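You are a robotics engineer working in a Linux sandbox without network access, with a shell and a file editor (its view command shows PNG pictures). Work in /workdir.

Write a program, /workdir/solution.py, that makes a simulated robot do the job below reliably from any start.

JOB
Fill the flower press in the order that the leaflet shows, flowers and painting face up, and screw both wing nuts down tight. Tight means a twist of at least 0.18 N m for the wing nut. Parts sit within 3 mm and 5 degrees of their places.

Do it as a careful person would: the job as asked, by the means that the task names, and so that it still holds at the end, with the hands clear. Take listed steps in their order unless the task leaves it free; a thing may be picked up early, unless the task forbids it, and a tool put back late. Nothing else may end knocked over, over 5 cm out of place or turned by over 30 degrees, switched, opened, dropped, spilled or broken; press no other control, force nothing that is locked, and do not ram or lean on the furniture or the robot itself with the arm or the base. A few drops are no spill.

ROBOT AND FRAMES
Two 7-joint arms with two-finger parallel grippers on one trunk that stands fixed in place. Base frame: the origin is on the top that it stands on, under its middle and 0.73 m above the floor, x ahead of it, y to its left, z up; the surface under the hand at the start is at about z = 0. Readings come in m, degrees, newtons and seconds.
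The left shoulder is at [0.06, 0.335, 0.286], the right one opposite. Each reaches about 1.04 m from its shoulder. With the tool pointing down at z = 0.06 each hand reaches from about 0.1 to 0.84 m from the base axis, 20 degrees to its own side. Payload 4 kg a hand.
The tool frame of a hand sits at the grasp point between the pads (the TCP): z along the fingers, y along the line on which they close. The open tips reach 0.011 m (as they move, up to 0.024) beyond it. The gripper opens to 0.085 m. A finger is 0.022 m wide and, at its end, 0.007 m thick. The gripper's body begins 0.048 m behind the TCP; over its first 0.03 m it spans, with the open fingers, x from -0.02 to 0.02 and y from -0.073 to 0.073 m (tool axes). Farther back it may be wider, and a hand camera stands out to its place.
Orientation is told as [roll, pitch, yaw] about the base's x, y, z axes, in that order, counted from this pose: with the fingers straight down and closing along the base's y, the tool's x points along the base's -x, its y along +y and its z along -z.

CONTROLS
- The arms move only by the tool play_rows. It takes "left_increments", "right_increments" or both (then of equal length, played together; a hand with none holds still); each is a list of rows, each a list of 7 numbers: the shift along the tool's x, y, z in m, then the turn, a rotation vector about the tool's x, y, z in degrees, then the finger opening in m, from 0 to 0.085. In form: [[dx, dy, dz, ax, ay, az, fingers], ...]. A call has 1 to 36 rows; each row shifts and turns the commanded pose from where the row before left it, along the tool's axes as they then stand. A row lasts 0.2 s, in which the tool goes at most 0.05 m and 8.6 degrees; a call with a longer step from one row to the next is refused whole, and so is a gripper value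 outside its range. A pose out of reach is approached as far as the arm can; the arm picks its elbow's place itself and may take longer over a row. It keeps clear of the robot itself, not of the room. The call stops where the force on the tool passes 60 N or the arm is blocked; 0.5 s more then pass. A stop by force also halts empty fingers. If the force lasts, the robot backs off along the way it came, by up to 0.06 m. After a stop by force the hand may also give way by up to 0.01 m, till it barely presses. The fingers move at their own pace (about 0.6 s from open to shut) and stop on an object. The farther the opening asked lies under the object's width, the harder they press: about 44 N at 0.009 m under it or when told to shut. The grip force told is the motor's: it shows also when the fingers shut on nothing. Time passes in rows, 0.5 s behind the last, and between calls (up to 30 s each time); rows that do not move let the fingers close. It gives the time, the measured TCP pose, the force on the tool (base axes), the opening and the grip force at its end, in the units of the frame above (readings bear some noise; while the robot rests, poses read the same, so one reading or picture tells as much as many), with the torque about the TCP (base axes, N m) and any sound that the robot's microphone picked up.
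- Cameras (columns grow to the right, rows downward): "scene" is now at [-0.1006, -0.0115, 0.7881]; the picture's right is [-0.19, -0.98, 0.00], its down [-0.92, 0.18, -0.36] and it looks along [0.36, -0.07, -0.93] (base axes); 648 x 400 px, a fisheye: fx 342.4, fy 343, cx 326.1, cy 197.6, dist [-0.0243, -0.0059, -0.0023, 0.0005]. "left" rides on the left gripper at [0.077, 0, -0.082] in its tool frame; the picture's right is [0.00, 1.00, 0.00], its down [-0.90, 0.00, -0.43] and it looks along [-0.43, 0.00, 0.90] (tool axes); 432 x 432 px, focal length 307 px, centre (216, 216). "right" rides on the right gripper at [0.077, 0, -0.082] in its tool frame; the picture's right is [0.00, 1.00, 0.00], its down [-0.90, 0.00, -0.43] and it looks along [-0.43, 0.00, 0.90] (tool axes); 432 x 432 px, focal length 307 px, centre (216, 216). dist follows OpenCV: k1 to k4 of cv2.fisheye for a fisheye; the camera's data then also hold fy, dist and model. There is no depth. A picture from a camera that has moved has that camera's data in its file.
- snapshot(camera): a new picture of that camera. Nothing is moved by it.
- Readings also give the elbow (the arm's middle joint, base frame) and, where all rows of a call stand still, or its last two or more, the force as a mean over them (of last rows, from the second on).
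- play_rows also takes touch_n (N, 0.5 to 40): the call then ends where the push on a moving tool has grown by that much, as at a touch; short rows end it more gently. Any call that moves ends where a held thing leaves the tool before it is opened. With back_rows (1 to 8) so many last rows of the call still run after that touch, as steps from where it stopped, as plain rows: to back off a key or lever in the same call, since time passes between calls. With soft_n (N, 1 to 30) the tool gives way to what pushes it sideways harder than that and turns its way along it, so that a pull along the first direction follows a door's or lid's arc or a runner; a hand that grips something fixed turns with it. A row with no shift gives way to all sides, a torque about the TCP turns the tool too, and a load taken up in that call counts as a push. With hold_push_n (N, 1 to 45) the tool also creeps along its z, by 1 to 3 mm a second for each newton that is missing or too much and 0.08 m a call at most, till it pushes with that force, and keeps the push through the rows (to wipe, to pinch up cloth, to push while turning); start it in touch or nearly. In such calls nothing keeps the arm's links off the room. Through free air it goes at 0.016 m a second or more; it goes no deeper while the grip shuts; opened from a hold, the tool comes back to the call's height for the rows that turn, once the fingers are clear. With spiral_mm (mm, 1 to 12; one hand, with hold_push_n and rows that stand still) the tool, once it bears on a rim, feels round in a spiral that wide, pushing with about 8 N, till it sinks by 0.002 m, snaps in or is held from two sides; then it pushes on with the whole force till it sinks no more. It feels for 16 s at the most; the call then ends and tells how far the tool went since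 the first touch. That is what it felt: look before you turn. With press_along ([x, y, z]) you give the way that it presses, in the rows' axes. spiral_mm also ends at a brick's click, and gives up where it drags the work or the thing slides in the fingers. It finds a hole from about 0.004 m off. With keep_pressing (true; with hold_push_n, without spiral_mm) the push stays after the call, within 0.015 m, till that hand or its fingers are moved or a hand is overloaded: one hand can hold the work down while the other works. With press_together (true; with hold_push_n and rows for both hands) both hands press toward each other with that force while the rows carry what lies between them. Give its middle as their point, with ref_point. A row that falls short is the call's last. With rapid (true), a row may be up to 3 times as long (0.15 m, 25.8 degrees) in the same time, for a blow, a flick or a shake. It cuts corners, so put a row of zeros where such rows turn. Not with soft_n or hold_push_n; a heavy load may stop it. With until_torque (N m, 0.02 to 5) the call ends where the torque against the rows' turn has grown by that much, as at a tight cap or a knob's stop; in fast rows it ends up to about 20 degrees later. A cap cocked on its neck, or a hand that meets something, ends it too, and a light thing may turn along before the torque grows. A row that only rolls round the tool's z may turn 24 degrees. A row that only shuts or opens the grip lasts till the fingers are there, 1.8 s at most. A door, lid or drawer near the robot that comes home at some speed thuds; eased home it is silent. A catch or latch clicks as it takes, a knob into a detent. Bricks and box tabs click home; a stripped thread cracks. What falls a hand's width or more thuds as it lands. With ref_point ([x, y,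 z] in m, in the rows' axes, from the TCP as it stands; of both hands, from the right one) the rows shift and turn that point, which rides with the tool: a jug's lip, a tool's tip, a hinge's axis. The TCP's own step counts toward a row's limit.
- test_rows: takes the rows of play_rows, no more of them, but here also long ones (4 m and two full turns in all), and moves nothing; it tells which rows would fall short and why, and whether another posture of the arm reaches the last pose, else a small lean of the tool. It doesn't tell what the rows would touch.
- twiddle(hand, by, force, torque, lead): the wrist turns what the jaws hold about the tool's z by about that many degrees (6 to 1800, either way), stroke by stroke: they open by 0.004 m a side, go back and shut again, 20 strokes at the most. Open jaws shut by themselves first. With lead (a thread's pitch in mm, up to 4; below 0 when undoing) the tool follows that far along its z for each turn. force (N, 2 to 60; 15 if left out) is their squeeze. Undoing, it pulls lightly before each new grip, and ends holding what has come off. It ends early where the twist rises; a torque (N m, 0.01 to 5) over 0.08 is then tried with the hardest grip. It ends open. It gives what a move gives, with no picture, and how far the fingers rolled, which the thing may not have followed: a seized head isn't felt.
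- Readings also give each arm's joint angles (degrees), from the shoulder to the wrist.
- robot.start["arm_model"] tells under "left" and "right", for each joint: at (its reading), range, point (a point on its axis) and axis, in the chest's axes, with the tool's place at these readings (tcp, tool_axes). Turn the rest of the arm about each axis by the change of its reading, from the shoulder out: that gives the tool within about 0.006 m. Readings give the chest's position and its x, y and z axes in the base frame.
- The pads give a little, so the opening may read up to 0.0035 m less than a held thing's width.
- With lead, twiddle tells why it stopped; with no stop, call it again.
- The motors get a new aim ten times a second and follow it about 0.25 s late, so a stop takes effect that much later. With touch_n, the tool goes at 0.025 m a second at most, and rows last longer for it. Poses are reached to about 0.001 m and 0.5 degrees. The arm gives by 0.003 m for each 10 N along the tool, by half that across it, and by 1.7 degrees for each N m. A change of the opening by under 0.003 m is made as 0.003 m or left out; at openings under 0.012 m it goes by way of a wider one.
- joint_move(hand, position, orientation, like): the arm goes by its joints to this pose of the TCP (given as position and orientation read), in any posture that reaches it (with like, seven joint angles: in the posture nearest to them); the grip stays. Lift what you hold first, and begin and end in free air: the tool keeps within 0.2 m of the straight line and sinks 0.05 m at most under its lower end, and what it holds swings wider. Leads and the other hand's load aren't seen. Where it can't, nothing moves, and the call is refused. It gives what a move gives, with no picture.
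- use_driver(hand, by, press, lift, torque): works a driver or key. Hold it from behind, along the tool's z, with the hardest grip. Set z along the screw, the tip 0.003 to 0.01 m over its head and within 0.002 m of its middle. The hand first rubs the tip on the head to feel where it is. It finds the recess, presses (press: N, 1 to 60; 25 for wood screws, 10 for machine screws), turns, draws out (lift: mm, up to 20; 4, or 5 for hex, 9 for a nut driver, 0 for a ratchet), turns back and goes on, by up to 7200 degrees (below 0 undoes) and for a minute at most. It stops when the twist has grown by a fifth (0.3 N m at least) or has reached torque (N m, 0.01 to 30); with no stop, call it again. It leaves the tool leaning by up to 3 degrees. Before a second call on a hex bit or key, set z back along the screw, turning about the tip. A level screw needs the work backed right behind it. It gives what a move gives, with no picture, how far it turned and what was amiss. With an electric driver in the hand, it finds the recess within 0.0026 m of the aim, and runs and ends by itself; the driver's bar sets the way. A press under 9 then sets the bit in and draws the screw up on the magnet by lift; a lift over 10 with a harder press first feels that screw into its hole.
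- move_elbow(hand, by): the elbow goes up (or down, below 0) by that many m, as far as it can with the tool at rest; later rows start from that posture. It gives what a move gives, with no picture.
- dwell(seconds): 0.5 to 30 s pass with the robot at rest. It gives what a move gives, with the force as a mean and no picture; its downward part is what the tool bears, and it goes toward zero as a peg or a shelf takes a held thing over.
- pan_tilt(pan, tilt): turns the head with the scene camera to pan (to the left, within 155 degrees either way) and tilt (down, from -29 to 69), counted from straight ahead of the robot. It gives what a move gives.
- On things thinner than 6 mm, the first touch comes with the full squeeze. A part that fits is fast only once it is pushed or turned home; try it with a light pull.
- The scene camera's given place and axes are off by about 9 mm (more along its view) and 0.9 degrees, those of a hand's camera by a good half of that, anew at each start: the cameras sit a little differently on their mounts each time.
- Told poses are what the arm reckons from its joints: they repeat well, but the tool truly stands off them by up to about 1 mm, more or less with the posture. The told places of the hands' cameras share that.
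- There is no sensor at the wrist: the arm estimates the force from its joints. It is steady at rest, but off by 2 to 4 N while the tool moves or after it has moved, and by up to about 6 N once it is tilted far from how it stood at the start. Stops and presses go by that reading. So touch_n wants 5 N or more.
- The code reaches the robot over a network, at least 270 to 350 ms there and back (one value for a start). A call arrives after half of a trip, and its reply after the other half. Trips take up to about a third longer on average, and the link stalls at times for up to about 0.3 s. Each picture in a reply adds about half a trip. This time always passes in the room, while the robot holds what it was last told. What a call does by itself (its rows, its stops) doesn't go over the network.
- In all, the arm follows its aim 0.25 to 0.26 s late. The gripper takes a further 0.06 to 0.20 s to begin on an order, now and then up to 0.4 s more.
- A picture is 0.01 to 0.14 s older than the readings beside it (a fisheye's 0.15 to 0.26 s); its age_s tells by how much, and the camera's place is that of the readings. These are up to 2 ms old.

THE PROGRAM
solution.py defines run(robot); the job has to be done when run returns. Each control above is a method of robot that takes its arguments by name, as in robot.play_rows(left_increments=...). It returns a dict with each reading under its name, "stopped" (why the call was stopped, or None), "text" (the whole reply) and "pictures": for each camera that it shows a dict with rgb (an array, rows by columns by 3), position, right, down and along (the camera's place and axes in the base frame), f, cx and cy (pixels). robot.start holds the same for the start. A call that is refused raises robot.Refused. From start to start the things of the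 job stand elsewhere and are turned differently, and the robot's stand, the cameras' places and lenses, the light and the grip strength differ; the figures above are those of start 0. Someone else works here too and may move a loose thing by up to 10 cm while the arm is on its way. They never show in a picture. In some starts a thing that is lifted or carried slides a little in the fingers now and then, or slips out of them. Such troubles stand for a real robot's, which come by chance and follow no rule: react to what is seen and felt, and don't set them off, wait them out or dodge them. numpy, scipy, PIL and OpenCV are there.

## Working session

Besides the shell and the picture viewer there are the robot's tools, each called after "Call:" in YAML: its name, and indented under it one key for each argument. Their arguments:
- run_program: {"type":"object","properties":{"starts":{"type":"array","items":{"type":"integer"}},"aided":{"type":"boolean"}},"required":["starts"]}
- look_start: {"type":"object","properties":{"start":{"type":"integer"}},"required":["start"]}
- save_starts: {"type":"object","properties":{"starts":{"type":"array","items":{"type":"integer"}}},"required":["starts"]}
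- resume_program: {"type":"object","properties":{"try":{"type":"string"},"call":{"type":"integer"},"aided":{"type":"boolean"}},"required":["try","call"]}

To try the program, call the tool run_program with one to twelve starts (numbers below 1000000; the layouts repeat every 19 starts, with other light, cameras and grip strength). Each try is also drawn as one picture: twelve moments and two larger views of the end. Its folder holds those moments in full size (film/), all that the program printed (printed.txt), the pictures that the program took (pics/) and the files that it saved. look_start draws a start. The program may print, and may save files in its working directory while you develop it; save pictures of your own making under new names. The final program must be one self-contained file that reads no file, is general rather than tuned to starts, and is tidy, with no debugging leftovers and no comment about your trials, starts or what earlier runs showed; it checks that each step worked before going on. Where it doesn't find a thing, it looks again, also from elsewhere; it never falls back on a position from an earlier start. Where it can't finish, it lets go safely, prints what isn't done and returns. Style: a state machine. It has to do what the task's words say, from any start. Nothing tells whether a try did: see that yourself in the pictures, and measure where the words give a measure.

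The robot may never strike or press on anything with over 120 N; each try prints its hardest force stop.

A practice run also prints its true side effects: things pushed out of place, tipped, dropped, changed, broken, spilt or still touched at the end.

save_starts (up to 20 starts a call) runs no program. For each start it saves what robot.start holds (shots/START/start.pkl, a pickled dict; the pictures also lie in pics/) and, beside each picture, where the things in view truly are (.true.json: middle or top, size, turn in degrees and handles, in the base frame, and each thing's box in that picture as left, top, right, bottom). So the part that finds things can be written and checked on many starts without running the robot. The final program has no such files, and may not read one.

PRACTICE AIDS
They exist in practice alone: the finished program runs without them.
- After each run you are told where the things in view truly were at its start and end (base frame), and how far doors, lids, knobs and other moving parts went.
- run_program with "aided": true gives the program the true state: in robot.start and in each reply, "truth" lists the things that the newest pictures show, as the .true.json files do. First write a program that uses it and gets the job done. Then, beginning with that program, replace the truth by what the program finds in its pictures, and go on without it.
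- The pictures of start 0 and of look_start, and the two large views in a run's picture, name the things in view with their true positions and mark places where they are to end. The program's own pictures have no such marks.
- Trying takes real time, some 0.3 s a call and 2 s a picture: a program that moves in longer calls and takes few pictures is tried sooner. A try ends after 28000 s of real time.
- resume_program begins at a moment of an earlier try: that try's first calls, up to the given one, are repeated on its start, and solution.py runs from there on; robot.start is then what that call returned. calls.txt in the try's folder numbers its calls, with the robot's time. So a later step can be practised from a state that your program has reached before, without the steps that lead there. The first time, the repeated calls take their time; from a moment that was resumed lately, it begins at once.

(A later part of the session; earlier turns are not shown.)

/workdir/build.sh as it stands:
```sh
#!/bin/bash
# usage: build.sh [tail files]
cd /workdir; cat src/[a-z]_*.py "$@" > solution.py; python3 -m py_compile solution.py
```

```bash
cd /workdir && sed -n 401,800p src/f_job.py
```

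```text
        return np.linalg.norm((apply(held, holes) - apply(wanted, holes))[:, :2], axis=1).max()

    def line_up(self):
        arm = self.grip.arm
        over = at_height(self.placed(), self.press[2, 3] + BOLT_LENGTH + 0.004 + self.kind.size[2])
        arm.go(raised(over @ self.grip.hold, 0.015), over @ self.grip.hold)
        for _ in range(6):
            held = self.measure_hold(arm.look())
            if self.miss(held, over) < (0.00045 if self.kind in RINGS else 0.0006) and slope(held) < 1.5:
                break
            arm.hop(nudged(arm.aim, 0.7 * step_between(arm.aim, over @ self.grip.hold)))
        return self.set_nut if self.kind is NUT else self.thread

    @property
    def release_height(self):
        """The tool's height at which the fingertips are just above the stack."""
        return (self.placed() @ self.grip.hold)[2, 3] + tips_below(self.kind, self.grip.hold) + 0.001

    def thread(self):
        """Lowers the part over the bolts' tips, and sees that they haven't pushed it askew."""
        arm, hold = self.grip.arm, self.grip.hold
        touched = arm.feel(at_height(arm.aim, max(self.release_height, arm.aim[2, 3] - self.kind.size[2] - 0.008)))
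        self.measure_hold(arm.look())
        moved = step_between(inverse(hold), inverse(self.grip.hold))
        if touched or np.linalg.norm(moved[3:5]) > np.radians(2) or abs(moved[2]) > 0.002:
            raise Trouble(f"the {self.kind.name} has met a bolt's tip")
        return self.lay_down

    def lay_down(self):
        arm, kind = self.grip.arm, self.kind
        goal = at_height(arm.aim, self.release_height)
        if arm.feel(goal) and arm.aim[2, 3] > goal[2, 3] + 0.004:
            raise Trouble(f"the {kind.name} sticks on the bolts")
        arm.set_fingers(kind.size[1] + 0.014)
        arm.go(raised(arm.aim, 0.09))
        return self.check_place

    def check_place(self):
        if not lies_on_press(self.grip.arm.look(), self.kind, self.placed(), self.press):
            raise Lost(f"the {self.kind.name} isn't seen in its place")
        return self.note_placed

    def note_placed(self):
        if self.kind is WASHER:
            self.bare[WASHER].remove(self.grip.bolt)
        else:
            self.layers.append(self.kind)
        self.steps.pop(0)
        return self.next_step

    def set_nut(self):
        """Lowers the nut till the bolt, which enters its bore a little way, bears it, and lets go."""
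        arm = self.grip.arm
        touched = arm.feel(raised(arm.aim, -0.013))
        self.part = self.measure_hold(arm.look())
        if self.part[2, 3] > self.press[2, 3] + NUT_SEAT + 0.002:
            raise Trouble("the nut doesn't go onto the bolt")
        if not touched and measure_board([arm.view], [raised(self.press, self.stack)]) is None:
            raise PressMoved()
        arm.set_fingers(NUT.size[1] + 0.014)
        arm.rise(arm.aim[2, 3] + 0.04)
        return self.note_seated

    def note_seated(self):
        self.bare[NUT].remove(self.grip.bolt)
        self.on_bolt = shift(self.grip.bolt, 0, NUT_SEAT) @ turn(heading(self.part) - heading(self.press))
        self.lost_at = None
        return self.plan_turning

    # -- making room for the hands

    def turnings(self, press, bolt):
        """The ways to turn a nut with the other hand as a stop, with their costs; the best first."""
        leaflet, options = self.leaflet_points(), []
        for arm in self.arms:
            for stop_cost, _ in itertools.islice(stops(self.other(arm), raised(press, self.stack), bolt, leaflet), 1):
                options += [(cost + stop_cost, turning, tools)
                            for cost, turning, tools in sweeps(arm, press @ shift(bolt, 0, NUT_SEAT), leaflet)]
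        return sorted(options, key=lambda option: option[0])

    def has_room(self, press, most_cost):
        """Whether the nuts that are still to be tightened can be, with the press at this frame."""
        bolts = self.bare[NUT] + ([] if self.on_bolt is None else [self.bolt])
        return all(column_room(apply(press, [bolt, 0, 0])) > BOLT_ROOM
                   and any(cost < most_cost for cost, _, _ in self.turnings(press, bolt)) for bolt in bolts)

    def check_room(self):
        """Decides whether the press is to be slid: to a roomier place for its nuts, or back at the end."""
        if self.troubles >= TRIES_PER_STEP - 2 or self.lost_at is not None or TOP not in self.layers:
            return self.resume
        if self.home is None:
            self.home = self.press
        if self.steps:
            in_order = not isinstance(self.trouble, Cramped) and self.has_room(self.press, 2)
        else:
            off = step_between(self.home, self.press)
            in_order = np.hypot(*off[:2]) < 0.035 and abs(off[5]) < np.radians(23)
        return self.resume if in_order else self.plan_slide

    def resume(self):
        if not self.steps:
            return self.finish
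        return self.find_part if self.on_bolt is None else self.plan_turning

    def plan_slide(self):
        """Looks for bare table round the filled press, and chooses a way over it and a grip."""
        wanted = easy_place(self.press) if self.steps else self.home
        middle = (self.press + wanted)[:3, 3] / 2
        views = [arm.view for aside in (0.06, -0.06) if (arm := self.look_at(middle + [0, aside, 0], 0.36))]
        self.find_board(views)
        room = table_room(views, slab(raised(self.press, BOLT_LENGTH), (*BASE.size[:2], 0.07), 0.003))
        for self.slide in itertools.islice(slides(self.press, wanted, room), 12):
            if not self.has_room(self.slide[-1], 1.5):
                continue
            target = raised(inverse(self.press) @ self.slide[-1], -BASE.size[2] - self.stack)
            for self.grip in self.grips(BASE, self.press, [target])[:8]:
                arm, tools = self.grip.arm, [frame @ self.grip.hold for frame in self.slide]
                if (np.isfinite(sum(map(arm.strain, tools)))
                        and self.use(arm).reaches([raised(tools[0], 0.1), *tools[::2], raised(tools[-1], 0.1)])):
                    return self.slide_press
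        return self.resume

    def find_board(self, views):
        """Measures the filled press anew by its top board."""
        board = measure_board(views, [raised(self.press, self.stack)])
        if board is None:
            raise PressMoved()
        self.press = at_height(board, BASE.size[2])

    def slide_press(self):
        arm, hold, width = self.grip.arm, self.grip.hold, BASE.size[1]
        arm.opening = width + 0.014
        arm.travel(raised(self.press @ hold, 0.1), 0.13)
        self.find_board([arm.look()])
        arm.go(raised(self.press @ hold, 0.05))
        if arm.feel(self.press @ hold):
            raise Trouble("a finger has met something beside the press")
        arm.set_fingers(width - 0.004)
        if not arm.grips():
            raise PressMoved()
        try:
            arm.go(*(raised(frame @ hold, 0.002) for frame in self.slide[1:]), self.slide[-1] @ hold, pace=0.012)
        finally:
            self.press = at_height(levelled(arm.aim @ inverse(hold)), BASE.size[2])
        arm.set_fingers(width + 0.014)
        arm.go(raised(arm.aim, 0.1))
        self.find_board([arm.look()])
        return self.resume

    # -- screwing down

    @property
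    def nut(self):
        """The frame of the nut that is being screwed down."""
        return self.press @ self.on_bolt

    @property
    def bolt(self):
        return self.on_bolt[0, 3]

    @property
    def gap(self):
        """How high that nut stands above its washer."""
        return self.on_bolt[2, 3] - NUT.size[2] - WASHER.size[2] - self.stack

    def plan_turning(self):
        """Chooses an arm, and a half turn that it can make over the nut, and goes there."""
        for _, turning, tools in self.turnings(self.press, self.bolt)[:30]:
            arm = self.use(turning.arm)
            if arm.reaches([at_height(tools[0], 0.13), *tools]):
                arm.opening = WING_OPENING
                arm.travel(raised(tools[0], OVER_WINGS), 0.13)
                self.turning = turning
                self.roll_to(0)
                if np.linalg.norm(arm.reading("elbow")[:2] - MAST) < 0.14:
                    arm.raise_elbow()
                return self.inspect_nut
        raise Cramped("no arm can turn the nut")

    @property
    def stroke_left(self):
        return (heading(self.turning.arm.aim @ TOOL_DOWN) - self.turning.end + 90) % 360 - 90

    def rolling(self, first, last):
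        """Tool poses above the wings, from so many degrees before a stroke's end to so many."""
        return [over_nut(self.nut, self.turning.end + back, OVER_WINGS)
                for back in np.linspace(first, last, int(abs(last - first) / 40) + 2)]

    def roll_to(self, back, *then):
        self.turning.arm.go(*self.rolling(self.stroke_left, back)[1:], *then)

    def inspect_nut(self):
        """Measures the nut and the press from two sides, before and after rolling the hand back."""
        arm, bolt = self.turning.arm, self.bolt
        views = [arm.look()]
        self.roll_to(min(180, self.turning.span))
        views.append(arm.look())
        for view in views:
            view.blinds += hand_boxes(self.other(arm).aim, 0)
        nut = measure_nut(views, self.nut)
        foot = self.press @ shift(bolt) if nut is None else upright_at(nut, self.press)
        board = measure_board(views, [foot @ turn(yaw) @ shift(-bolt, 0, self.stack) for yaw in range(16, -44, -4)])
        if board is None:
            raise PressMoved()
        self.on_bolt = self.on_bolt @ turn(heading(self.press) - heading(board))
        self.press = at_height(board if nut is None else upright_at(nut, board) @ shift(-bolt), BASE.size[2])
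        if self.turning.tight:
            return self.leave_nut
        return self.pinch_wings if self.turning.way_out else self.steady_press

    def steady_press(self):
        """Stands the other hand's fingers beside the far end of the press, so that it can't turn along."""
        arm = self.other(self.turning.arm)
        ways = itertools.islice(stops(arm, raised(self.press, self.stack), self.bolt, self.leaflet_points()), 16)
        for way in itertools.islice((way for _, way in ways if arm.reaches(way)), 3):
            arm.set_fingers(0)
            self.turning.way_out = way[1::-1]
            arm.go(*way[:2])
            if not arm.feel(way[2]) and self.turning.arm.reaches(self.rolling(self.turning.span, 0)):
                return self.pinch_wings
            self.withdraw_stop()
        raise Cramped("the other hand can't get to the press")

    def pinch_wings(self):
        """Takes the wings just above the hub and the bolt's tip, which will bear the fingertips.

        Where the hand can't roll back far enough, the shutting fingers bring the wings round.
        """
        arm, end = self.turning.arm, self.turning.end
        self.turning.stroke = 10 + (heading(self.nut) + 90 - end - 10) % 180
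        back = min(self.turning.span, self.turning.stroke)
        above = 0.002 + max(0.0, self.press[2, 3] + BOLT_LENGTH - self.nut[2, 3])
        self.roll_to(back, over_nut(self.nut, end + back, above))
        arm.set_fingers(0)
        if arm.reading("grip_width") < 0.001 and self.gap > 0.005:
            self.bare[NUT].append(self.bolt)
            self.on_bolt = None
            raise Lost("the nut has come off its bolt")
        if not 0.001 <= arm.reading("grip_width") < 0.008:
            raise Trouble("the fingers have missed the nut's wings")
        return self.tighten if self.gap < 0.0014 else self.run_down

    def turn_nut(self, angle):
        """Rolls the hand on and reckons how far the nut has come round and down; gives the torque."""
        try:
            return self.turning.arm.roll(angle, PUSH)
        finally:
            turned, self.turning.stroke = self.turning.stroke - self.stroke_left, self.stroke_left
            self.on_bolt = self.on_bolt @ turn(-turned) @ shift(z=-THREAD_PITCH * turned / 360)

    def run_down(self):
        """One stroke with the nut well above its washer."""
        self.turn_nut(0)
        for step in [self.stroke_left / 2] * 2:
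            self.idle_torques.append(self.turn_nut(step))
        return self.end_stroke

    def tighten(self):
        """One stroke in steps, till the torque is there."""
        idle, torques = np.clip(np.mean(self.idle_torques), 0.0, 0.15), []
        self.turn_nut(0)
        for _ in range(24):
            left = self.stroke_left
            torques.append(self.turn_nut(min(10 if max(torques[-2:], default=1) > 0.17 else 20, left)) - idle)
            firm = self.gap < 0.001 and (torques[-1] > 2 * TIGHT or sum(torques[-3:]) > 3 * TIGHT)
            at_end = not 3 < self.stroke_left < left - 3
            if firm or (at_end and max(torques[-2:]) > 0.17):
                # Rolled back a little, the arm's own friction changes sign, but a twist on the nut stays.
                self.turning.tight = self.turn_nut(-6) > STILL_TIGHT and firm
            if self.turning.tight or at_end:
                break
        return self.end_stroke

    def end_stroke(self):
        """Lets go of the nut. Where the arm got no farther, later strokes are to end there."""
        arm, turning, left = self.turning.arm, self.turning, self.stroke_left
        arm.roll(0, 2)
        pried = np.clip((arm.reading("grip_width") - 0.003) / (2 * FINGER_HALF_WIDTH), 0, 1)
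        self.on_bolt = self.on_bolt @ turn(np.degrees(np.arcsin(pried)))
        arm.set_fingers(WING_OPENING)
        self.roll_to(left)
        if turning.tight:
            return self.inspect_nut
        if self.gap < -0.004:
            self.troubles = TRIES_PER_STEP
            raise Trouble("the nut doesn't get tight")
        if left > 10:
            turning.end, turning.span = turning.end + left, turning.span - left
        if turning.span < 120:
            raise Trouble("the strokes have become too short")
        self.troubles = max(0, self.troubles - 1)
        return self.inspect_nut

    def leave_nut(self):
        self.withdraw_stop()
        self.on_bolt, self.turning = None, None
        self.steps.pop(0)
        return self.next_step

    def withdraw_stop(self):
        if self.turning and self.turning.way_out:
            arm, way = self.other(self.turning.arm), self.turning.way_out
            self.turning.way_out = ()
            arm.play(arm.path(way, 0.035))
            arm.park()

    # -- troubles

    def recover(self):
        """Brings the hands up into free air and chooses how to go on."""
        if isinstance(self.trouble, Lost):
            arm = self.turning.arm if self.turning else self.grip.arm
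            self.lost_at = at_height(arm.aim @ inverse(self.grip.hold), 0.02)[:3, 3]
        self.withdraw_stop()
        for arm in self.arms:
            if not arm.parked:
                arm.holding = arm.holding and arm.grips()
                if not arm.holding:
                    arm.set_fingers(max(arm.opening, arm.reading("grip_width") + 0.012))
                arm.rise(0.15)
        if self.troubles >= TRIES_PER_STEP or not isinstance(self.trouble, (PressMoved, Lost)):
            return self.go_on
        return self.survey_press

    def survey_press(self):
        """Finds the press anew, and sees whether a lost part lies in its place after all."""
        top, lost = (self.layers or [BASE])[-1], isinstance(self.trouble, Lost)
        tops = [(top, self.stack)]
        if lost and self.kind not in RINGS:
            tops.append((self.kind, self.stack + self.kind.size[2]))
        for aside in ROUND_ABOUT[:1] if lost else ROUND_ABOUT:
            arm = self.look_at(self.press[:3, 3] + [*aside, self.stack], 0.22 if lost else 0.3)
            frames = [spot_press(arm.view, *each, self.bare[NUT], self.blinds()) for each in tops if arm]
            frames = [frame for frame in frames if frame is not None]
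            if frames:
                self.press = same_way(frames[0], self.press)
                break
        if lost and arm and self.kind is not NUT and lies_on_press(arm.view, self.kind, self.placed(), self.press):
            return self.note_placed
        return self.go_on

    def go_on(self):
        giving_up = self.troubles >= TRIES_PER_STEP
        if any(arm.holding for arm in self.arms):
            self.use(self.grip.arm)
            if giving_up or (self.kind not in RINGS and self.troubles == 3):
                return self.put_back
            return self.carry_ring if self.kind in RINGS else self.carry
        if giving_up:
            return self.finish
        if self.press is None:
            return self.calibrate_cameras if self.steps else self.read_leaflet
        if self.turning and self.turning.tight:
            return self.leave_nut
        self.turning = None
        return self.check_room

    def put_back(self):
        """Lays the held part down where it was found."""
        arm = self.grip.arm
        options = [levelled(self.origin) @ turn(yaw) @ self.grip.hold for yaw in (0, 180)]
        goal = min(options, key=arm.strain)
        if np.isfinite(arm.strain(goal)):
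            arm.travel(raised(goal, 0.03), CARRY_HEIGHT + 0.03)
        arm.feel(at_height(arm.aim, (shift(z=self.kind.size[2]) @ self.grip.hold)[2, 3]))
        self.lost_at = (arm.aim @ inverse(self.grip.hold))[:3, 3]
        arm.set_fingers(self.kind.size[1] + 0.014)
        arm.go(raised(arm.aim, 0.1))
        return self.go_on

    def finish(self):
        for arm in self.arms:
            arm.park()


def run(robot):
    Job(robot).run()
```

```bash
cd /workdir && ./build.sh && mkdir -p src_055 && cp src/*.py src_055/ && cp solution.py solution_055.py && wc -l solution.py && tail -4 solution.py && python -m pyflakes solution.py 2>&1 | head; awk 'length>120' solution.py | wc -l
```

```text
2126 solution.py


def run(robot):
    Job(robot).run()
python3.13: No module named pyflakes
0
```

Call:
run_program:
  starts: [114,116,118,119,121,123,125,126,128,129,131,132]

```text
start 114: the program ran to its end; ended at 1584 s after 813 calls; force stops 0; side effects: none; picture: runs/055_start114/film.png
truly, at the start (base frame, m): flower press base middle [0.294, -0.053, 0.034], turned 75.0 degrees; daisy blotter middle [0.222, 0.18, 0.018], turned -10.0 degrees; corrugated pad middle [0.246, -0.199, 0.018], turned -5.0 degrees; fern blotter middle [0.249, 0.337, 0.018], turned -10.0 degrees; corrugated pad middle [0.239, -0.279, 0.018], turned -5.0 degrees; pansy blotter middle [0.208, 0.101, 0.018], turned -10.0 degrees; corrugated pad middle [0.232, -0.358, 0.018], turned -5.0 degrees; poppy blotter middle [0.235, 0.258, 0.018], turned -10.0 degrees; corrugated pad middle [0.225, -0.438, 0.018], turned -5.0 degrees; painted top board middle [0.425, -0.031, 0.006], turned 93.0 degrees; steel washer middle [0.377, 0.096, 0.022], turned 107.0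 degrees; steel washer middle [0.362, -0.328, 0.022], turned 124.0 degrees; wing nut middle [0.359, 0.153, 0.03], turned 107.0 degrees; wing nut middle [0.395, -0.378, 0.03], turned 124.0 degrees; peg block middle [0.368, 0.125, 0.013], turned -73.0 degrees; leaflet middle [0.62, -0.113, 0.133], turned -88.0 degrees
truly, at the end (base frame, m): flower press base middle [0.293, -0.053, 0.034], turned 75.0 degrees; daisy blotter middle [0.293, -0.053, 0.017], turned 74.0 degrees; corrugated pad middle [0.293, -0.053, 0.021], turned -106.0 degrees; painted top board middle [0.293, -0.053, 0.049], turned 75.0 degrees; steel washer middle [0.31, 0.007, 0.056], turned 39.0 degrees; steel washer middle [0.277, -0.113, 0.056], turned 112.0 degrees; wing nut middle [0.31, 0.007, 0.066], turned -169.0 degrees; wing nut middle [0.277, -0.113, 0.066], turned -94.0 degrees; rim ring middle [0.363, -0.675, 0.007], turned -90.0 degrees; picture card middle [0.348, -0.82, 0.055], turned -90.0 degrees; picture card middle [0.398, -0.82, 0.055], turned -90.0 degrees; teal painting smock middle [0.499, 0.783, 0.024], its own corners (two of the hem, then the upper outer ends) [[0.512, 0.879, 0.005], [0.587, 0.697, 0.003], [0.523, 0.74, 0.008], [0.444, 0.778, 0.003]], the middle of its top edge [0.564, 0.807, 0.001], 20% lying open; spindle knob middle [0.263, -0.84, 0.012], turned 90.0 degrees; picture card middle [0.348, -0.9, 0.055], turned -90.0 degrees; card rack middle [0.373, -0.86, 0.015], turned -90.0 degrees; picture card middle [0.398, -0.9, 0.055], turned -90.0 degrees
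carry: the part has slipped out of the fingers
The press is filled and both wing nuts are tight.

start 116: the program ran to its end; ended at 1564 s after 778 calls; force stops 0; side effects: none; picture: runs/055_start116/film.png
truly, at the start (base frame, m): flower press base middle [0.313, 0.17, 0.034], turned -27.0 degrees; daisy blotter middle [0.274, 0.482, 0.018], turned -15.0 degrees; corrugated pad middle [0.217, 0.055, 0.018], turned -2.0 degrees; fern blotter middle [0.316, 0.636, 0.018], turned -15.0 degrees; corrugated pad middle [0.214, -0.025, 0.018], turned -2.0 degrees; pansy blotter middle [0.254, 0.404, 0.018], turned -15.0 degrees; corrugated pad middle [0.212, -0.105, 0.018], turned -2.0 degrees; poppy blotter middle [0.295, 0.559, 0.018], turned -15.0 degrees; corrugated pad middle [0.209, -0.185, 0.018], turned -2.0 degrees; painted top board middle [0.464, 0.263, 0.006], turned 81.0 degrees; steel washer middle [0.429, 0.43, 0.022], turned 99.0 degrees; steel washer middle [0.483, 0.075, 0.022], turned 74.0 degrees; wing nut middle [0.42, 0.489, 0.03], turned 99.0 degrees; wing nut middle [0.466, 0.017, 0.03], turned 74.0 degrees; peg block middle [0.474, 0.046, 0.013], turned -106.0 degrees; peg block middle [0.425, 0.46, 0.013], turned -81.0 degrees
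truly, at the end (base frame, m): flower press base middle [0.315, 0.17, 0.034], turned -31.0 degrees; daisy blotter middle [0.315, 0.169, 0.017], turned -30.0 degrees; painted top board middle [0.316, 0.17, 0.049], turned -30.0 degrees; steel washer middle [0.368, 0.139, 0.056], turned 65.0 degrees; wing nut middle [0.368, 0.139, 0.066], turned -154.0 degrees; picture card middle [0.348, -0.6, 0.055], turned -90.0 degrees; picture card middle [0.398, -0.6, 0.055], turned -90.0 degrees; picture card middle [0.348, -0.52, 0.055], turned -90.0 degrees; picture card middle [0.398, -0.52, 0.055], turned -90.0 degrees; card rack middle [0.373, -0.56, 0.015], turned -90.0 degrees; spindle knob middle [0.263, -0.54, 0.012], turned 90.0 degrees; drying rest middle [0.285, 0.52, 0.008], turned -105.0 degrees; zoetrope foot middle [0.313, -0.75, 0.041], turned -90.0 degrees; peg block middle [0.425, 0.46, 0.013], turned -81.0 degrees; picture card middle [0.348, -0.9, 0.055], turned -90.0 degrees; picture card middle [0.398, -0.9, 0.055], turned -90.0 degrees
The press is filled and both wing nuts are tight.

start 118: the program ran to its end; ended at 1680 s after 835 calls; force stops 0; side effects: none; picture: runs/055_start118/film.png
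truly, at the start (base frame, m): flower press base middle [0.238, 0.146, 0.034], turned 109.0 degrees; daisy blotter middle [0.279, 0.384, 0.018], turned 23.0 degrees; corrugated pad middle [0.332, -0.018, 0.018], turned -18.0 degrees; fern blotter middle [0.217, 0.531, 0.018], turned 23.0 degrees; corrugated pad middle [0.308, -0.094, 0.018], turned -18.0 degrees; pansy blotter middle [0.31, 0.31, 0.018], turned 23.0 degrees; corrugated pad middle [0.283, -0.17, 0.018], turned -18.0 degrees; poppy blotter middle [0.248, 0.458, 0.018], turned 23.0 degrees; corrugated pad middle [0.258, -0.246, 0.018], turned -18.0 degrees; painted top board middle [0.394, 0.094, 0.006], turned 170.0 degrees; steel washer middle [0.438, 0.406, 0.022], turned 116.0 degrees; steel washer middle [0.489, 0.01, 0.022], turned 97.0 degrees; wing nut middle [0.412, 0.46, 0.03], turned 116.0 degrees; wing nut middle [0.497, -0.05, 0.03], turned 97.0 degrees; peg block middle [0.493, -0.02, 0.013], turned -83.0 degrees; drying rest middle [0.295, -0.132, 0.008], turned -108.0 degrees
truly, at the end (base frame, m): flower press base middle [0.239, 0.145, 0.034], turned 109.0 degrees; daisy blotter middle [0.239, 0.145, 0.017], turned -71.0 degrees; painted top board middle [0.239, 0.146, 0.049], turned -70.0 degrees; steel washer middle [0.259, 0.086, 0.056], turned 44.0 degrees; wing nut middle [0.259, 0.086, 0.065], turned 176.0 degrees; picture card middle [0.348, -0.65, 0.055], turned -90.0 degrees; picture card middle [0.348, -0.57, 0.055], turned -90.0 degrees; picture card middle [0.398, -0.65, 0.055], turned -90.0 degrees; picture card middle [0.398, -0.57, 0.055], turned -90.0 degrees; card rack middle [0.373, -0.61, 0.015], turned -90.0 degrees; spindle knob middle [0.263, -0.59,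 0.012], turned 90.0 degrees; zoetrope foot middle [0.313, -0.8, 0.041], turned -90.0 degrees; rim ring middle [0.363, -0.425, 0.007], turned -90.0 degrees; peg block middle [0.425, 0.433, 0.013], turned -64.0 degrees; drying rest middle [0.264, 0.421, 0.008], turned -67.0 degrees; picture card middle [0.348, -0.95, 0.055], turned -90.0 degrees
carry: the part has slipped out of the fingers
The press is filled and both wing nuts are tight.

start 119: the program ran to its end; ended at 1584 s after 816 calls; force stops 0; side effects: none; picture: runs/055_start119/film.png
truly, at the start (base frame, m): flower press base middle [0.196, 0.06, 0.034], turned 161.0 degrees; daisy blotter middle [0.302, 0.257, 0.018], turned 22.0 degrees; corrugated pad middle [0.315, -0.158, 0.018], turned -5.0 degrees; fern blotter middle [0.243, 0.406, 0.018], turned 22.0 degrees; corrugated pad middle [0.308, -0.238, 0.018], turned -5.0 degrees; pansy blotter middle [0.332, 0.183, 0.018], turned 22.0 degrees; corrugated pad middle [0.302, -0.318, 0.018], turned -5.0 degrees; poppy blotter middle [0.273, 0.332, 0.018], turned 22.0 degrees; corrugated pad middle [0.295, -0.397, 0.018], turned -5.0 degrees; painted top board middle [0.393, -0.009, 0.006], turned -172.0 degrees; steel washer middle [0.472, 0.108, 0.022], turned 87.0 degrees; steel washer middle [0.46, -0.141, 0.022], turned 88.0 degrees; wing nut middle [0.476, 0.168, 0.03], turned 87.0 degrees; wing nut middle [0.457, -0.201, 0.03], turned 88.0 degrees; leaflet middle [0.624, 0.038, 0.133], turned -92.0 degrees; peg block middle [0.458, -0.171, 0.013], turned -92.0 degrees
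truly, at the end (base frame, m): flower press base middle [0.195, 0.059, 0.034], turned 160.0 degrees; painted top board middle [0.196, 0.058, 0.049], turned -19.0 degrees; steel washer middle [0.253, 0.037, 0.056], turned 65.0 degrees; steel washer middle [0.137, 0.079, 0.056], turned 126.0 degrees; wing nut middle [0.253, 0.037, 0.065], turned -132.0 degrees; wing nut middle [0.137, 0.08, 0.065], turned -83.0 degrees; picture card middle [0.348, -0.72, 0.055], turned -90.0 degrees; picture card middle [0.398, -0.72, 0.055], turned -90.0 degrees; rim ring middle [0.363, -0.575, 0.007], turned -90.0 degrees; picture card middle [0.348, -0.8, 0.055], turned -90.0 degrees; spindle knob middle [0.263, -0.74, 0.012], turned 90.0 degrees; picture card middle [0.398, -0.8, 0.055], turned -90.0 degrees; card rack middle [0.373, -0.76, 0.015], turned -90.0 degrees; teal painting smock middle [0.499, 0.883, 0.024], its own corners (two of the hem, then the upper outer ends) [[0.512, 0.979, 0.005], [0.587, 0.797, 0.003], [0.523, 0.84, 0.008], [0.444, 0.877, 0.003]], the middle of its top edge [0.565, 0.907, 0.001], 20% lying open; zoetrope foot middle [0.313, -0.95, 0.041], turned -90.0 degrees; drying rest middle [0.288, 0.294, 0.008], turned -68.0 degrees
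The press is filled and both wing nuts are tight.

start 121: the program ran to its end; ended at 1569 s after 808 calls; force stops 0; side effects: none; picture: runs/055_start121/film.png
truly, at the start (base frame, m): flower press base middle [0.238, 0.062, 0.034], turned -108.0 degrees; daisy blotter middle [0.281, 0.291, 0.018], turned -11.0 degrees; corrugated pad middle [0.183, -0.121, 0.018], turned 8.0 degrees; fern blotter middle [0.31, 0.448, 0.018], turned -11.0 degrees; corrugated pad middle [0.193, -0.2, 0.018], turned 8.0 degrees; pansy blotter middle [0.266, 0.212, 0.018], turned -11.0 degrees; corrugated pad middle [0.204, -0.28, 0.018], turned 8.0 degrees; poppy blotter middle [0.296, 0.37, 0.018], turned -11.0 degrees; corrugated pad middle [0.214, -0.359, 0.018], turned 8.0 degrees; painted top board middle [0.406, 0.024, 0.006], turned -75.0 degrees; steel washer middle [0.428, 0.159, 0.022], turned 81.0 degrees; steel washer middle [0.449, -0.119, 0.022], turned 90.0 degrees; wing nut middle [0.437, 0.218, 0.03], turned 81.0 degrees; wing nut middle [0.449, -0.179, 0.03], turned 90.0 degrees; peg block middle [0.432, 0.189, 0.013], turned -99.0 degrees; drying rest middle [0.288, 0.33, 0.008], turned -101.0 degrees
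truly, at the end (base frame, m): flower press base middle [0.237, 0.058, 0.034], turned -120.0 degrees; daisy blotter middle [0.237, 0.058, 0.017], turned -120.0 degrees; corrugated pad middle [0.237, 0.058, 0.021], turned 60.0 degrees; painted top board middle [0.238, 0.058, 0.049], turned -119.0 degrees; steel washer middle [0.206, 0.004, 0.056], turned 49.0 degrees; wing nut middle [0.206, 0.004, 0.066], turned 177.0 degrees; picture card middle [0.348, -0.72, 0.055], turned -90.0 degrees; picture card middle [0.398, -0.72, 0.055], turned -90.0 degrees; rim ring middle [0.363, -0.575, 0.007], turned -90.0 degrees; picture card middle [0.348, -0.8, 0.055], turned -90.0 degrees; picture card middle [0.398, -0.8, 0.055], turned -90.0 degrees; spindle knob middle [0.263, -0.74, 0.012], turned 90.0 degrees; card rack middle [0.373, -0.76, 0.015], turned -90.0 degrees; drying rest middle [0.288, 0.33, 0.008], turned -101.0 degrees; teal painting smock middle [0.499, 0.883, 0.024], its own corners (two of the hem, then the upper outer ends) [[0.512, 0.979, 0.005], [0.587, 0.797, 0.003], [0.523, 0.84, 0.008], [0.444, 0.877, 0.003]], the middle of its top edge [0.565, 0.907, 0.001], 20% lying open; zoetrope foot middle [0.313, -0.95, 0.041], turned -90.0 degrees
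read_leaflet: the leaflet can't be read
read_leaflet: the leaflet can't be read
The press is filled and both wing nuts are tight.

start 123: the program ran to its end; ended at 1603 s after 807 calls; force stops 0; side effects: none; picture: runs/055_start123/film.png
truly, at the start (base frame, m): flower press base middle [0.343, -0.173, 0.034], turned 91.0 degrees; daisy blotter middle [0.212, 0.068, 0.018], turned 18.0 degrees; corrugated pad middle [0.204, -0.305, 0.018], turned 16.0 degrees; fern blotter middle [0.163, 0.22, 0.018], turned 18.0 degrees; corrugated pad middle [0.226, -0.382, 0.018], turned 16.0 degrees; pansy blotter middle [0.237, -0.008, 0.018], turned 18.0 degrees; corrugated pad middle [0.247, -0.459, 0.018], turned 16.0 degrees; poppy blotter middle [0.187, 0.144, 0.018], turned 18.0 degrees; corrugated pad middle [0.269, -0.536, 0.018], turned 16.0 degrees; painted top board middle [0.447, -0.232, 0.006], turned 95.0 degrees; steel washer middle [0.414, -0.041, 0.022], turned 76.0 degrees; steel washer middle [0.415, -0.439, 0.022], turned 92.0 degrees; wing nut middle [0.429, 0.017, 0.03], turned 76.0 degrees; wing nut middle [0.417, -0.499, 0.03], turned 92.0 degrees; peg block middle [0.416, -0.469, 0.013], turned -88.0 degrees; peg block middle [0.421, -0.012, 0.013], turned -104.0 degrees
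truly, at the end (base frame, m): flower press base middle [0.343, -0.179, 0.034], turned 83.0 degrees; daisy blotter middle [0.343, -0.181, 0.017], turned 83.0 degrees; corrugated pad middle [0.344, -0.179, 0.035], turned -96.0 degrees; fern blotter middle [0.342, -0.18, 0.024], turned 83.0 degrees; pansy blotter middle [0.343, -0.179, 0.031], turned 83.0 degrees; corrugated pad middle [0.343, -0.181, 0.028], turned 83.0 degrees; poppy blotter middle [0.343, -0.181, 0.038], turned 84.0 degrees; corrugated pad middle [0.343, -0.18, 0.021], turned 83.0 degrees; painted top board middle [0.343, -0.181, 0.049], turned 84.0 degrees; steel washer middle [0.351, -0.118, 0.056], turned 61.0 degrees; wing nut middle [0.351, -0.118, 0.066], turned -129.0 degrees; rim ring middle [0.363, -0.775, 0.007], turned -90.0 degrees; teal painting smock middle [0.499, 0.683, 0.024], its own corners (two of the hem, then the upper outer ends) [[0.512, 0.779, 0.005], [0.587, 0.597, 0.003], [0.523, 0.64, 0.008], [0.444, 0.678, 0.003]], the middle of its top edge [0.564, 0.707, 0.001], 20% lying open; peg block middle [0.415, -0.469, 0.013], turned -89.0 degrees; drying rest middle [0.237, -0.42, 0.008], turned -74.0 degrees; picture card middle [0.348, -0.92, 0.055], turned -90.0 degrees
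carry: the corrugated pad can't be made out in the fingers
carry: the corrugated pad can't be made out in the fingers
carry: the corrugated pad can't be made out in the fingers
The press is filled and both wing nuts are tight.

start 125: the program ran to its end; ended at 1584 s after 837 calls; force stops 0; side effects: none; picture: runs/055_start125/film.png
truly, at the start (base frame, m): flower press base middle [0.312, -0.003, 0.034], turned -15.0 degrees; daisy blotter middle [0.243, 0.208, 0.018], turned -25.0 degrees; corrugated pad middle [0.222, -0.162, 0.018], turned 21.0 degrees; fern blotter middle [0.312, 0.352, 0.018], turned -25.0 degrees; corrugated pad middle [0.251, -0.236, 0.018], turned 21.0 degrees; pansy blotter middle [0.209, 0.135, 0.018], turned -25.0 degrees; corrugated pad middle [0.28, -0.311, 0.018], turned 21.0 degrees; poppy blotter middle [0.278, 0.28, 0.018], turned -25.0 degrees; corrugated pad middle [0.308, -0.386, 0.018], turned 21.0 degrees; painted top board middle [0.467, 0.067, 0.006], turned -81.0 degrees; steel washer middle [0.48, 0.205, 0.022], turned 79.0 degrees; steel washer middle [0.437, -0.231, 0.022], turned 65.0 degrees; wing nut middle [0.491, 0.264, 0.03], turned 79.0 degrees; wing nut middle [0.411, -0.285, 0.03], turned 65.0 degrees; peg block middle [0.486, 0.234, 0.013], turned -101.0 degrees; leaflet middle [0.638, 0.078, 0.133], turned -93.0 degrees
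truly, at the end (base frame, m): flower press base middle [0.275, -0.049, 0.034], turned -30.0 degrees; daisy blotter middle [0.276, -0.049, 0.017], turned 150.0 degrees; corrugated pad middle [0.277, -0.048, 0.021], turned -30.0 degrees; painted top board middle [0.275, -0.048, 0.049], turned 150.0 degrees; steel washer middle [0.329, -0.081, 0.056], turned 41.0 degrees; wing nut middle [0.329, -0.08, 0.065], turned 155.0 degrees; picture card middle [0.348, -0.72, 0.055], turned -90.0 degrees; picture card middle [0.398, -0.72, 0.055], turned -90.0 degrees; rim ring middle [0.363, -0.575, 0.007], turned -90.0 degrees; picture card middle [0.348, -0.8, 0.055], turned -90.0 degrees; picture card middle [0.398, -0.8, 0.055], turned -90.0 degrees; spindle knob middle [0.263, -0.74, 0.012], turned 90.0 degrees; card rack middle [0.373, -0.76, 0.015], turned -90.0 degrees; teal painting smock middle [0.499, 0.883, 0.024], its own corners (two of the hem, then the upper outer ends) [[0.512, 0.979, 0.005], [0.587, 0.797, 0.003], [0.523, 0.84, 0.008], [0.444, 0.878, 0.003]], the middle of its top edge [0.564, 0.907, 0.001], 20% lying open; zoetrope foot middle [0.313, -0.95, 0.041], turned -90.0 degrees; drying rest middle [0.265, -0.274, 0.008], turned -69.0 degrees
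carry: the top board can't be made out in the fingers
carry: the top board can't be made out in the fingers
carry: the top board can't be made out in the fingers
carry: the press isn't where it was
The press is filled and both wing nuts are tight.

start 126: the program ran to its end; ended at 1556 s after 805 calls; force stops 0; side effects: none; picture: runs/055_start126/film.png
truly, at the start (base frame, m): flower press base middle [0.241, -0.015, 0.034], turned 17.0 degrees; daisy blotter middle [0.245, 0.186, 0.018], turned 0.0 degrees; corrugated pad middle [0.315, -0.179, 0.018], turned 1.0 degrees; fern blotter middle [0.244, 0.346, 0.018], turned 0.0 degrees; corrugated pad middle [0.317, -0.259, 0.018], turned 1.0 degrees; pansy blotter middle [0.245, 0.106, 0.018], turned 0.0 degrees; corrugated pad middle [0.318, -0.339, 0.018], turned 1.0 degrees; poppy blotter middle [0.244, 0.266, 0.018], turned 0.0 degrees; corrugated pad middle [0.32, -0.419, 0.018], turned 1.0 degrees; painted top board middle [0.434, -0.058, 0.006], turned 163.0 degrees; steel washer middle [0.374, 0.148, 0.022], turned 80.0 degrees; steel washer middle [0.454, -0.292, 0.022], turned 116.0 degrees; wing nut middle [0.385, 0.207, 0.03], turned 80.0 degrees; wing nut middle [0.48, -0.346, 0.03], turned 116.0 degrees; peg block middle [0.379, 0.178, 0.013], turned -100.0 degrees; leaflet middle [0.638, -0.096, 0.133], turned -89.0 degrees
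truly, at the end (base frame, m): flower press base middle [0.234, -0.012, 0.034], turned 11.0 degrees; painted top board middle [0.234, -0.012, 0.049], turned 12.0 degrees; steel washer middle [0.295, -0.001, 0.056], turned 55.0 degrees; wing nut middle [0.295, 0.0, 0.065], turned -164.0 degrees; rim ring middle [0.363, -0.675, 0.007], turned -90.0 degrees; picture card middle [0.348, -0.82, 0.055], turned -90.0 degrees; picture card middle [0.398, -0.82, 0.055], turned -90.0 degrees; teal painting smock middle [0.499, 0.783, 0.024], its own corners (two of the hem, then the upper outer ends) [[0.512, 0.879, 0.005], [0.587, 0.697, 0.003], [0.523, 0.74, 0.008], [0.444, 0.778, 0.003]], the middle of its top edge [0.564, 0.807, 0.001], 20% lying open; picture card middle [0.348, -0.9, 0.055], turned -90.0 degrees; card rack middle [0.373, -0.86, 0.015], turned -90.0 degrees; picture card middle [0.398, -0.9, 0.055], turned -90.0 degrees; drying rest middle [0.318, -0.299, 0.008], turned -89.0 degrees; peg block middle [0.467, -0.319, 0.013], turned -64.0 degrees
The press is filled and both wing nuts are tight.

start 128: the program ran to its end; ended at 1679 s after 838 calls; force stops 0; side effects: none; picture: runs/055_start128/film.png
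truly, at the start (base frame, m): flower press base middle [0.177, -0.181, 0.034], turned 170.0 degrees; daisy blotter middle [0.203, 0.093, 0.018], turned -22.0 degrees; corrugated pad middle [0.307, -0.349, 0.018], turned -4.0 degrees; fern blotter middle [0.262, 0.241, 0.018], turned -22.0 degrees; corrugated pad middle [0.301, -0.428, 0.018], turned -4.0 degrees; pansy blotter middle [0.173, 0.019, 0.018], turned -22.0 degrees; corrugated pad middle [0.295, -0.508, 0.018], turned -4.0 degrees; poppy blotter middle [0.232, 0.167, 0.018], turned -22.0 degrees; corrugated pad middle [0.289, -0.588, 0.018], turned -4.0 degrees; painted top board middle [0.417, -0.126, 0.006], turned -14.0 degrees; steel washer middle [0.492, 0.02, 0.022], turned 64.0 degrees; steel washer middle [0.446, -0.248, 0.022], turned 91.0 degrees; wing nut middle [0.518, 0.074, 0.03], turned 64.0 degrees; wing nut middle [0.447, -0.308, 0.03], turned 91.0 degrees; peg block middle [0.505, 0.047, 0.013], turned -116.0 degrees; drying rest middle [0.217, 0.13, 0.008], turned -112.0 degrees
truly, at the end (base frame, m): flower press base middle [0.177, -0.182, 0.034], turned 169.0 degrees; painted top board middle [0.177, -0.181, 0.049], turned 169.0 degrees; steel washer middle [0.237, -0.194, 0.056], turned 85.0 degrees; steel washer middle [0.115, -0.17, 0.056], turned -18.0 degrees; wing nut middle [0.237, -0.194, 0.065], turned -153.0 degrees; wing nut middle [0.116, -0.17, 0.065], turned 104.0 degrees; teal painting smock middle [0.499, 0.683, 0.024], its own corners (two of the hem, then the upper outer ends) [[0.512, 0.779, 0.005], [0.587, 0.597, 0.003], [0.523, 0.64, 0.008], [0.444, 0.678, 0.003]], the middle of its top edge [0.564, 0.707, 0.001], 20% lying open; rim ring middle [0.363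, -0.775, 0.007], turned -90.0 degrees; drying rest middle [0.298, -0.468, 0.008], turned -94.0 degrees; picture card middle [0.348, -0.92, 0.055], turned -90.0 degrees; picture card middle [0.398, -0.92, 0.055], turned -90.0 degrees; spindle knob middle [0.263, -0.94, 0.012], turned 90.0 degrees; card rack middle [0.373, -0.96, 0.015], turned -90.0 degrees; picture card middle [0.348, -1.0, 0.055], turned -90.0 degrees; picture card middle [0.398, -1.0, 0.055], turned -90.0 degrees; peg block middle [0.447, -0.278, 0.013], turned -89.0 degrees
take: a finger has met something beside the top board
inspect_nut: the press isn't where it was
The press is filled and both wing nuts are tight.

start 129: the program ran to its end; ended at 1623 s after 825 calls; force stops 0; side effects: none; picture: runs/055_start129/film.png
truly, at the start (base frame, m): flower press base middle [0.23, 0.019, 0.034], turned 139.0 degrees; daisy blotter middle [0.234, 0.273, 0.018], turned 16.0 degrees; corrugated pad middle [0.215, -0.165, 0.018], turned 17.0 degrees; fern blotter middle [0.191, 0.427, 0.018], turned 16.0 degrees; corrugated pad middle [0.238, -0.241, 0.018], turned 17.0 degrees; pansy blotter middle [0.255, 0.196, 0.018], turned 16.0 degrees; corrugated pad middle [0.262, -0.318, 0.018], turned 17.0 degrees; poppy blotter middle [0.212, 0.35, 0.018], turned 16.0 degrees; corrugated pad middle [0.285, -0.394, 0.018], turned 17.0 degrees; painted top board middle [0.427, 0.006, 0.006], turned -121.0 degrees; steel washer middle [0.384, 0.163, 0.022], turned 91.0 degrees; steel washer middle [0.437, -0.224, 0.022], turned 88.0 degrees; wing nut middle [0.435, -0.284, 0.03], turned 88.0 degrees; leaflet middle [0.633, -0.014, 0.133], turned -91.0 degrees; peg block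 middle [0.436, -0.254, 0.013], turned -92.0 degrees; peg block middle [0.383, 0.193, 0.013], turned -89.0 degrees
truly, at the end (base frame, m): flower press base middle [0.217, 0.02, 0.034], turned 123.0 degrees; painted top board middle [0.217, 0.02, 0.049], turned -56.0 degrees; wing nut middle [0.251, -0.032, 0.065], turned -110.0 degrees; picture card middle [0.348, -0.72, 0.055], turned -90.0 degrees; picture card middle [0.398, -0.72, 0.055], turned -90.0 degrees; rim ring middle [0.363, -0.575, 0.007], turned -90.0 degrees; picture card middle [0.348, -0.8, 0.055], turned -90.0 degrees; spindle knob middle [0.263, -0.74, 0.012], turned 90.0 degrees; card rack middle [0.373, -0.76, 0.015], turned -90.0 degrees; teal painting smock middle [0.499, 0.883, 0.024], its own corners (two of the hem, then the upper outer ends) [[0.512, 0.979, 0.005], [0.587, 0.797, 0.003], [0.523, 0.84, 0.008], [0.444, 0.878, 0.003]], the middle of its top edge [0.564, 0.907, 0.001], 20% lying open; drying rest middle [0.223, 0.312, 0.008], turned -74.0 degrees; zoetrope foot middle [0.313, -0.95, 0.041], turned -90.0 degrees; drying rest middle [0.25, -0.28, 0.008], turned -73.0 degrees
carry: the part has slipped out of the fingers
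The press is filled and both wing nuts are tight.

start 131: the program ran to its end; ended at 1658 s after 853 calls; force stops 0; side effects: none; picture: runs/055_start131/film.png
truly, at the start (base frame, m): flower press base middle [0.301, 0.05, 0.034], turned -76.0 degrees; daisy blotter middle [0.281, 0.296, 0.018], turned -22.0 degrees; corrugated pad middle [0.332, -0.105, 0.018], turned 0.0 degrees; fern blotter middle [0.342, 0.444, 0.018], turned -22.0 degrees; corrugated pad middle [0.333, -0.185, 0.018], turned 0.0 degrees; pansy blotter middle [0.25, 0.222, 0.018], turned -22.0 degrees; corrugated pad middle [0.333, -0.265, 0.018], turned 0.0 degrees; poppy blotter middle [0.311, 0.37, 0.018], turned -22.0 degrees; corrugated pad middle [0.334, -0.345, 0.018], turned 0.0 degrees; painted top board middle [0.133, -0.194, 0.006], turned 90.0 degrees; steel washer middle [0.446, 0.246, 0.022], turned 87.0 degrees; steel washer middle [0.449, -0.144, 0.022], turned 94.0 degrees; wing nut middle [0.449, 0.306, 0.03], turned 87.0 degrees; wing nut middle [0.454, -0.203, 0.03], turned 94.0 degrees; peg block middle [0.448, 0.276, 0.013], turned -93.0 degrees; drying rest middle [0.296, 0.333, 0.008], turned -112.0 degrees
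truly, at the end (base frame, m): flower press base middle [0.278, 0.051, 0.034], turned -72.0 degrees; painted top board middle [0.278, 0.052, 0.049], turned -71.0 degrees; steel washer middle [0.297, -0.008, 0.056], turned 56.0 degrees; steel washer middle [0.258, 0.11, 0.056], turned 146.0 degrees; wing nut middle [0.297, -0.008, 0.065], turned -177.0 degrees; wing nut middle [0.258, 0.11, 0.065], turned -78.0 degrees; picture card middle [0.348, -0.72, 0.055], turned -90.0 degrees; picture card middle [0.398, -0.72, 0.055], turned -90.0 degrees; rim ring middle [0.363, -0.575, 0.007], turned -90.0 degrees; picture card middle [0.348, -0.8, 0.055], turned -90.0 degrees; spindle knob middle [0.263, -0.74, 0.012], turned 90.0 degrees; picture card middle [0.398, -0.8, 0.055], turned -90.0 degrees; card rack middle [0.373, -0.76, 0.015], turned -90.0 degrees; drying rest middle [0.296, 0.333, 0.008], turned -112.0 degrees; teal painting smock middle [0.499, 0.883, 0.024], its own corners (two of the hem, then the upper outer ends) [[0.512, 0.979, 0.005], [0.587, 0.797, 0.003], [0.523, 0.84, 0.008], [0.444, 0.877, 0.003]], the middle of its top edge [0.565, 0.907, 0.001], 20% lying open; zoetrope foot middle [0.313, -0.95, 0.041], turned -90.0 degrees
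carry: the part has slipped out of the fingers
The press is filled and both wing nuts are tight.

start 132: the program ran to its end; ended at 1785 s after 910 calls; force stops 0; side effects: none; picture: runs/055_start132/film.png
truly, at the start (base frame, m): flower press base middle [0.264, 0.305, 0.034], turned -131.0 degrees; daisy blotter middle [0.26, 0.546, 0.018], turned 13.0 degrees; corrugated pad middle [0.155, 0.117, 0.018], turned 11.0 degrees; fern blotter middle [0.223, 0.701, 0.018], turned 13.0 degrees; corrugated pad middle [0.17, 0.039, 0.018], turned 11.0 degrees; pansy blotter middle [0.279, 0.468, 0.018], turned 13.0 degrees; corrugated pad middle [0.186, -0.04, 0.018], turned 11.0 degrees; poppy blotter middle [0.242, 0.624, 0.018], turned 13.0 degrees; corrugated pad middle [0.201, -0.118, 0.018], turned 11.0 degrees; painted top board middle [0.399, 0.308, 0.006], turned 84.0 degrees; steel washer middle [0.427, 0.437, 0.022], turned 105.0 degrees; steel washer middle [0.343, -0.004, 0.022], turned 71.0 degrees; wing nut middle [0.411, 0.495, 0.03], turned 105.0 degrees; wing nut middle [0.323, -0.06, 0.03], turned 71.0 degrees; peg block middle [0.333, -0.032, 0.013], turned -109.0 degrees; peg block middle [0.419, 0.466, 0.013], turned -75.0 degrees
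truly, at the end (base frame, m): flower press base middle [0.409, 0.155, 0.034], turned 27.0 degrees; painted top board middle [0.408, 0.154, 0.049], turned -152.0 degrees; steel washer middle [0.354, 0.127, 0.056], turned -88.0 degrees; steel washer middle [0.464, 0.183, 0.056], turned -174.0 degrees; wing nut middle [0.354, 0.127, 0.065], turned -84.0 degrees; wing nut middle [0.464, 0.183, 0.065], turned -4.0 degrees; picture card middle [0.348, -0.55, 0.055], turned -90.0 degrees; picture card middle [0.298, -0.55, 0.055], turned -90.0 degrees; picture card middle [0.348, -0.47, 0.055], turned -90.0 degrees; picture card middle [0.298, -0.47, 0.055], turned -90.0 degrees; drying rest middle [0.251, 0.585, 0.008], turned -77.0 degrees; zoetrope foot middle [0.263, -0.7, 0.041], turned -90.0 degrees; card rack middle [0.323, -0.51, 0.015], turned -90.0 degrees; spindle knob middle [0.213, -0.49, 0.012], turned 90.0 degrees; picture card middle [0.348, -0.85, 0.055], turned -90.0 degrees; peg block middle [0.419, 0.466, 0.013], turned -75.0 degrees
check_place: the corrugated pad isn't seen in its place
check_place: the corrugated pad isn't seen in its place
check_place: the corrugated pad isn't seen in its place
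inspect_nut: the press isn't where it was
pinch_wings: the fingers have missed the nut's wings
inspect_nut: the press isn't where it was
pinch_wings: the fingers have missed the nut's wings
inspect_nut: the press isn't where it was
plan_turning: no arm can turn the nut
plan_turning: no arm can turn the nut
Not done: wing nut
```

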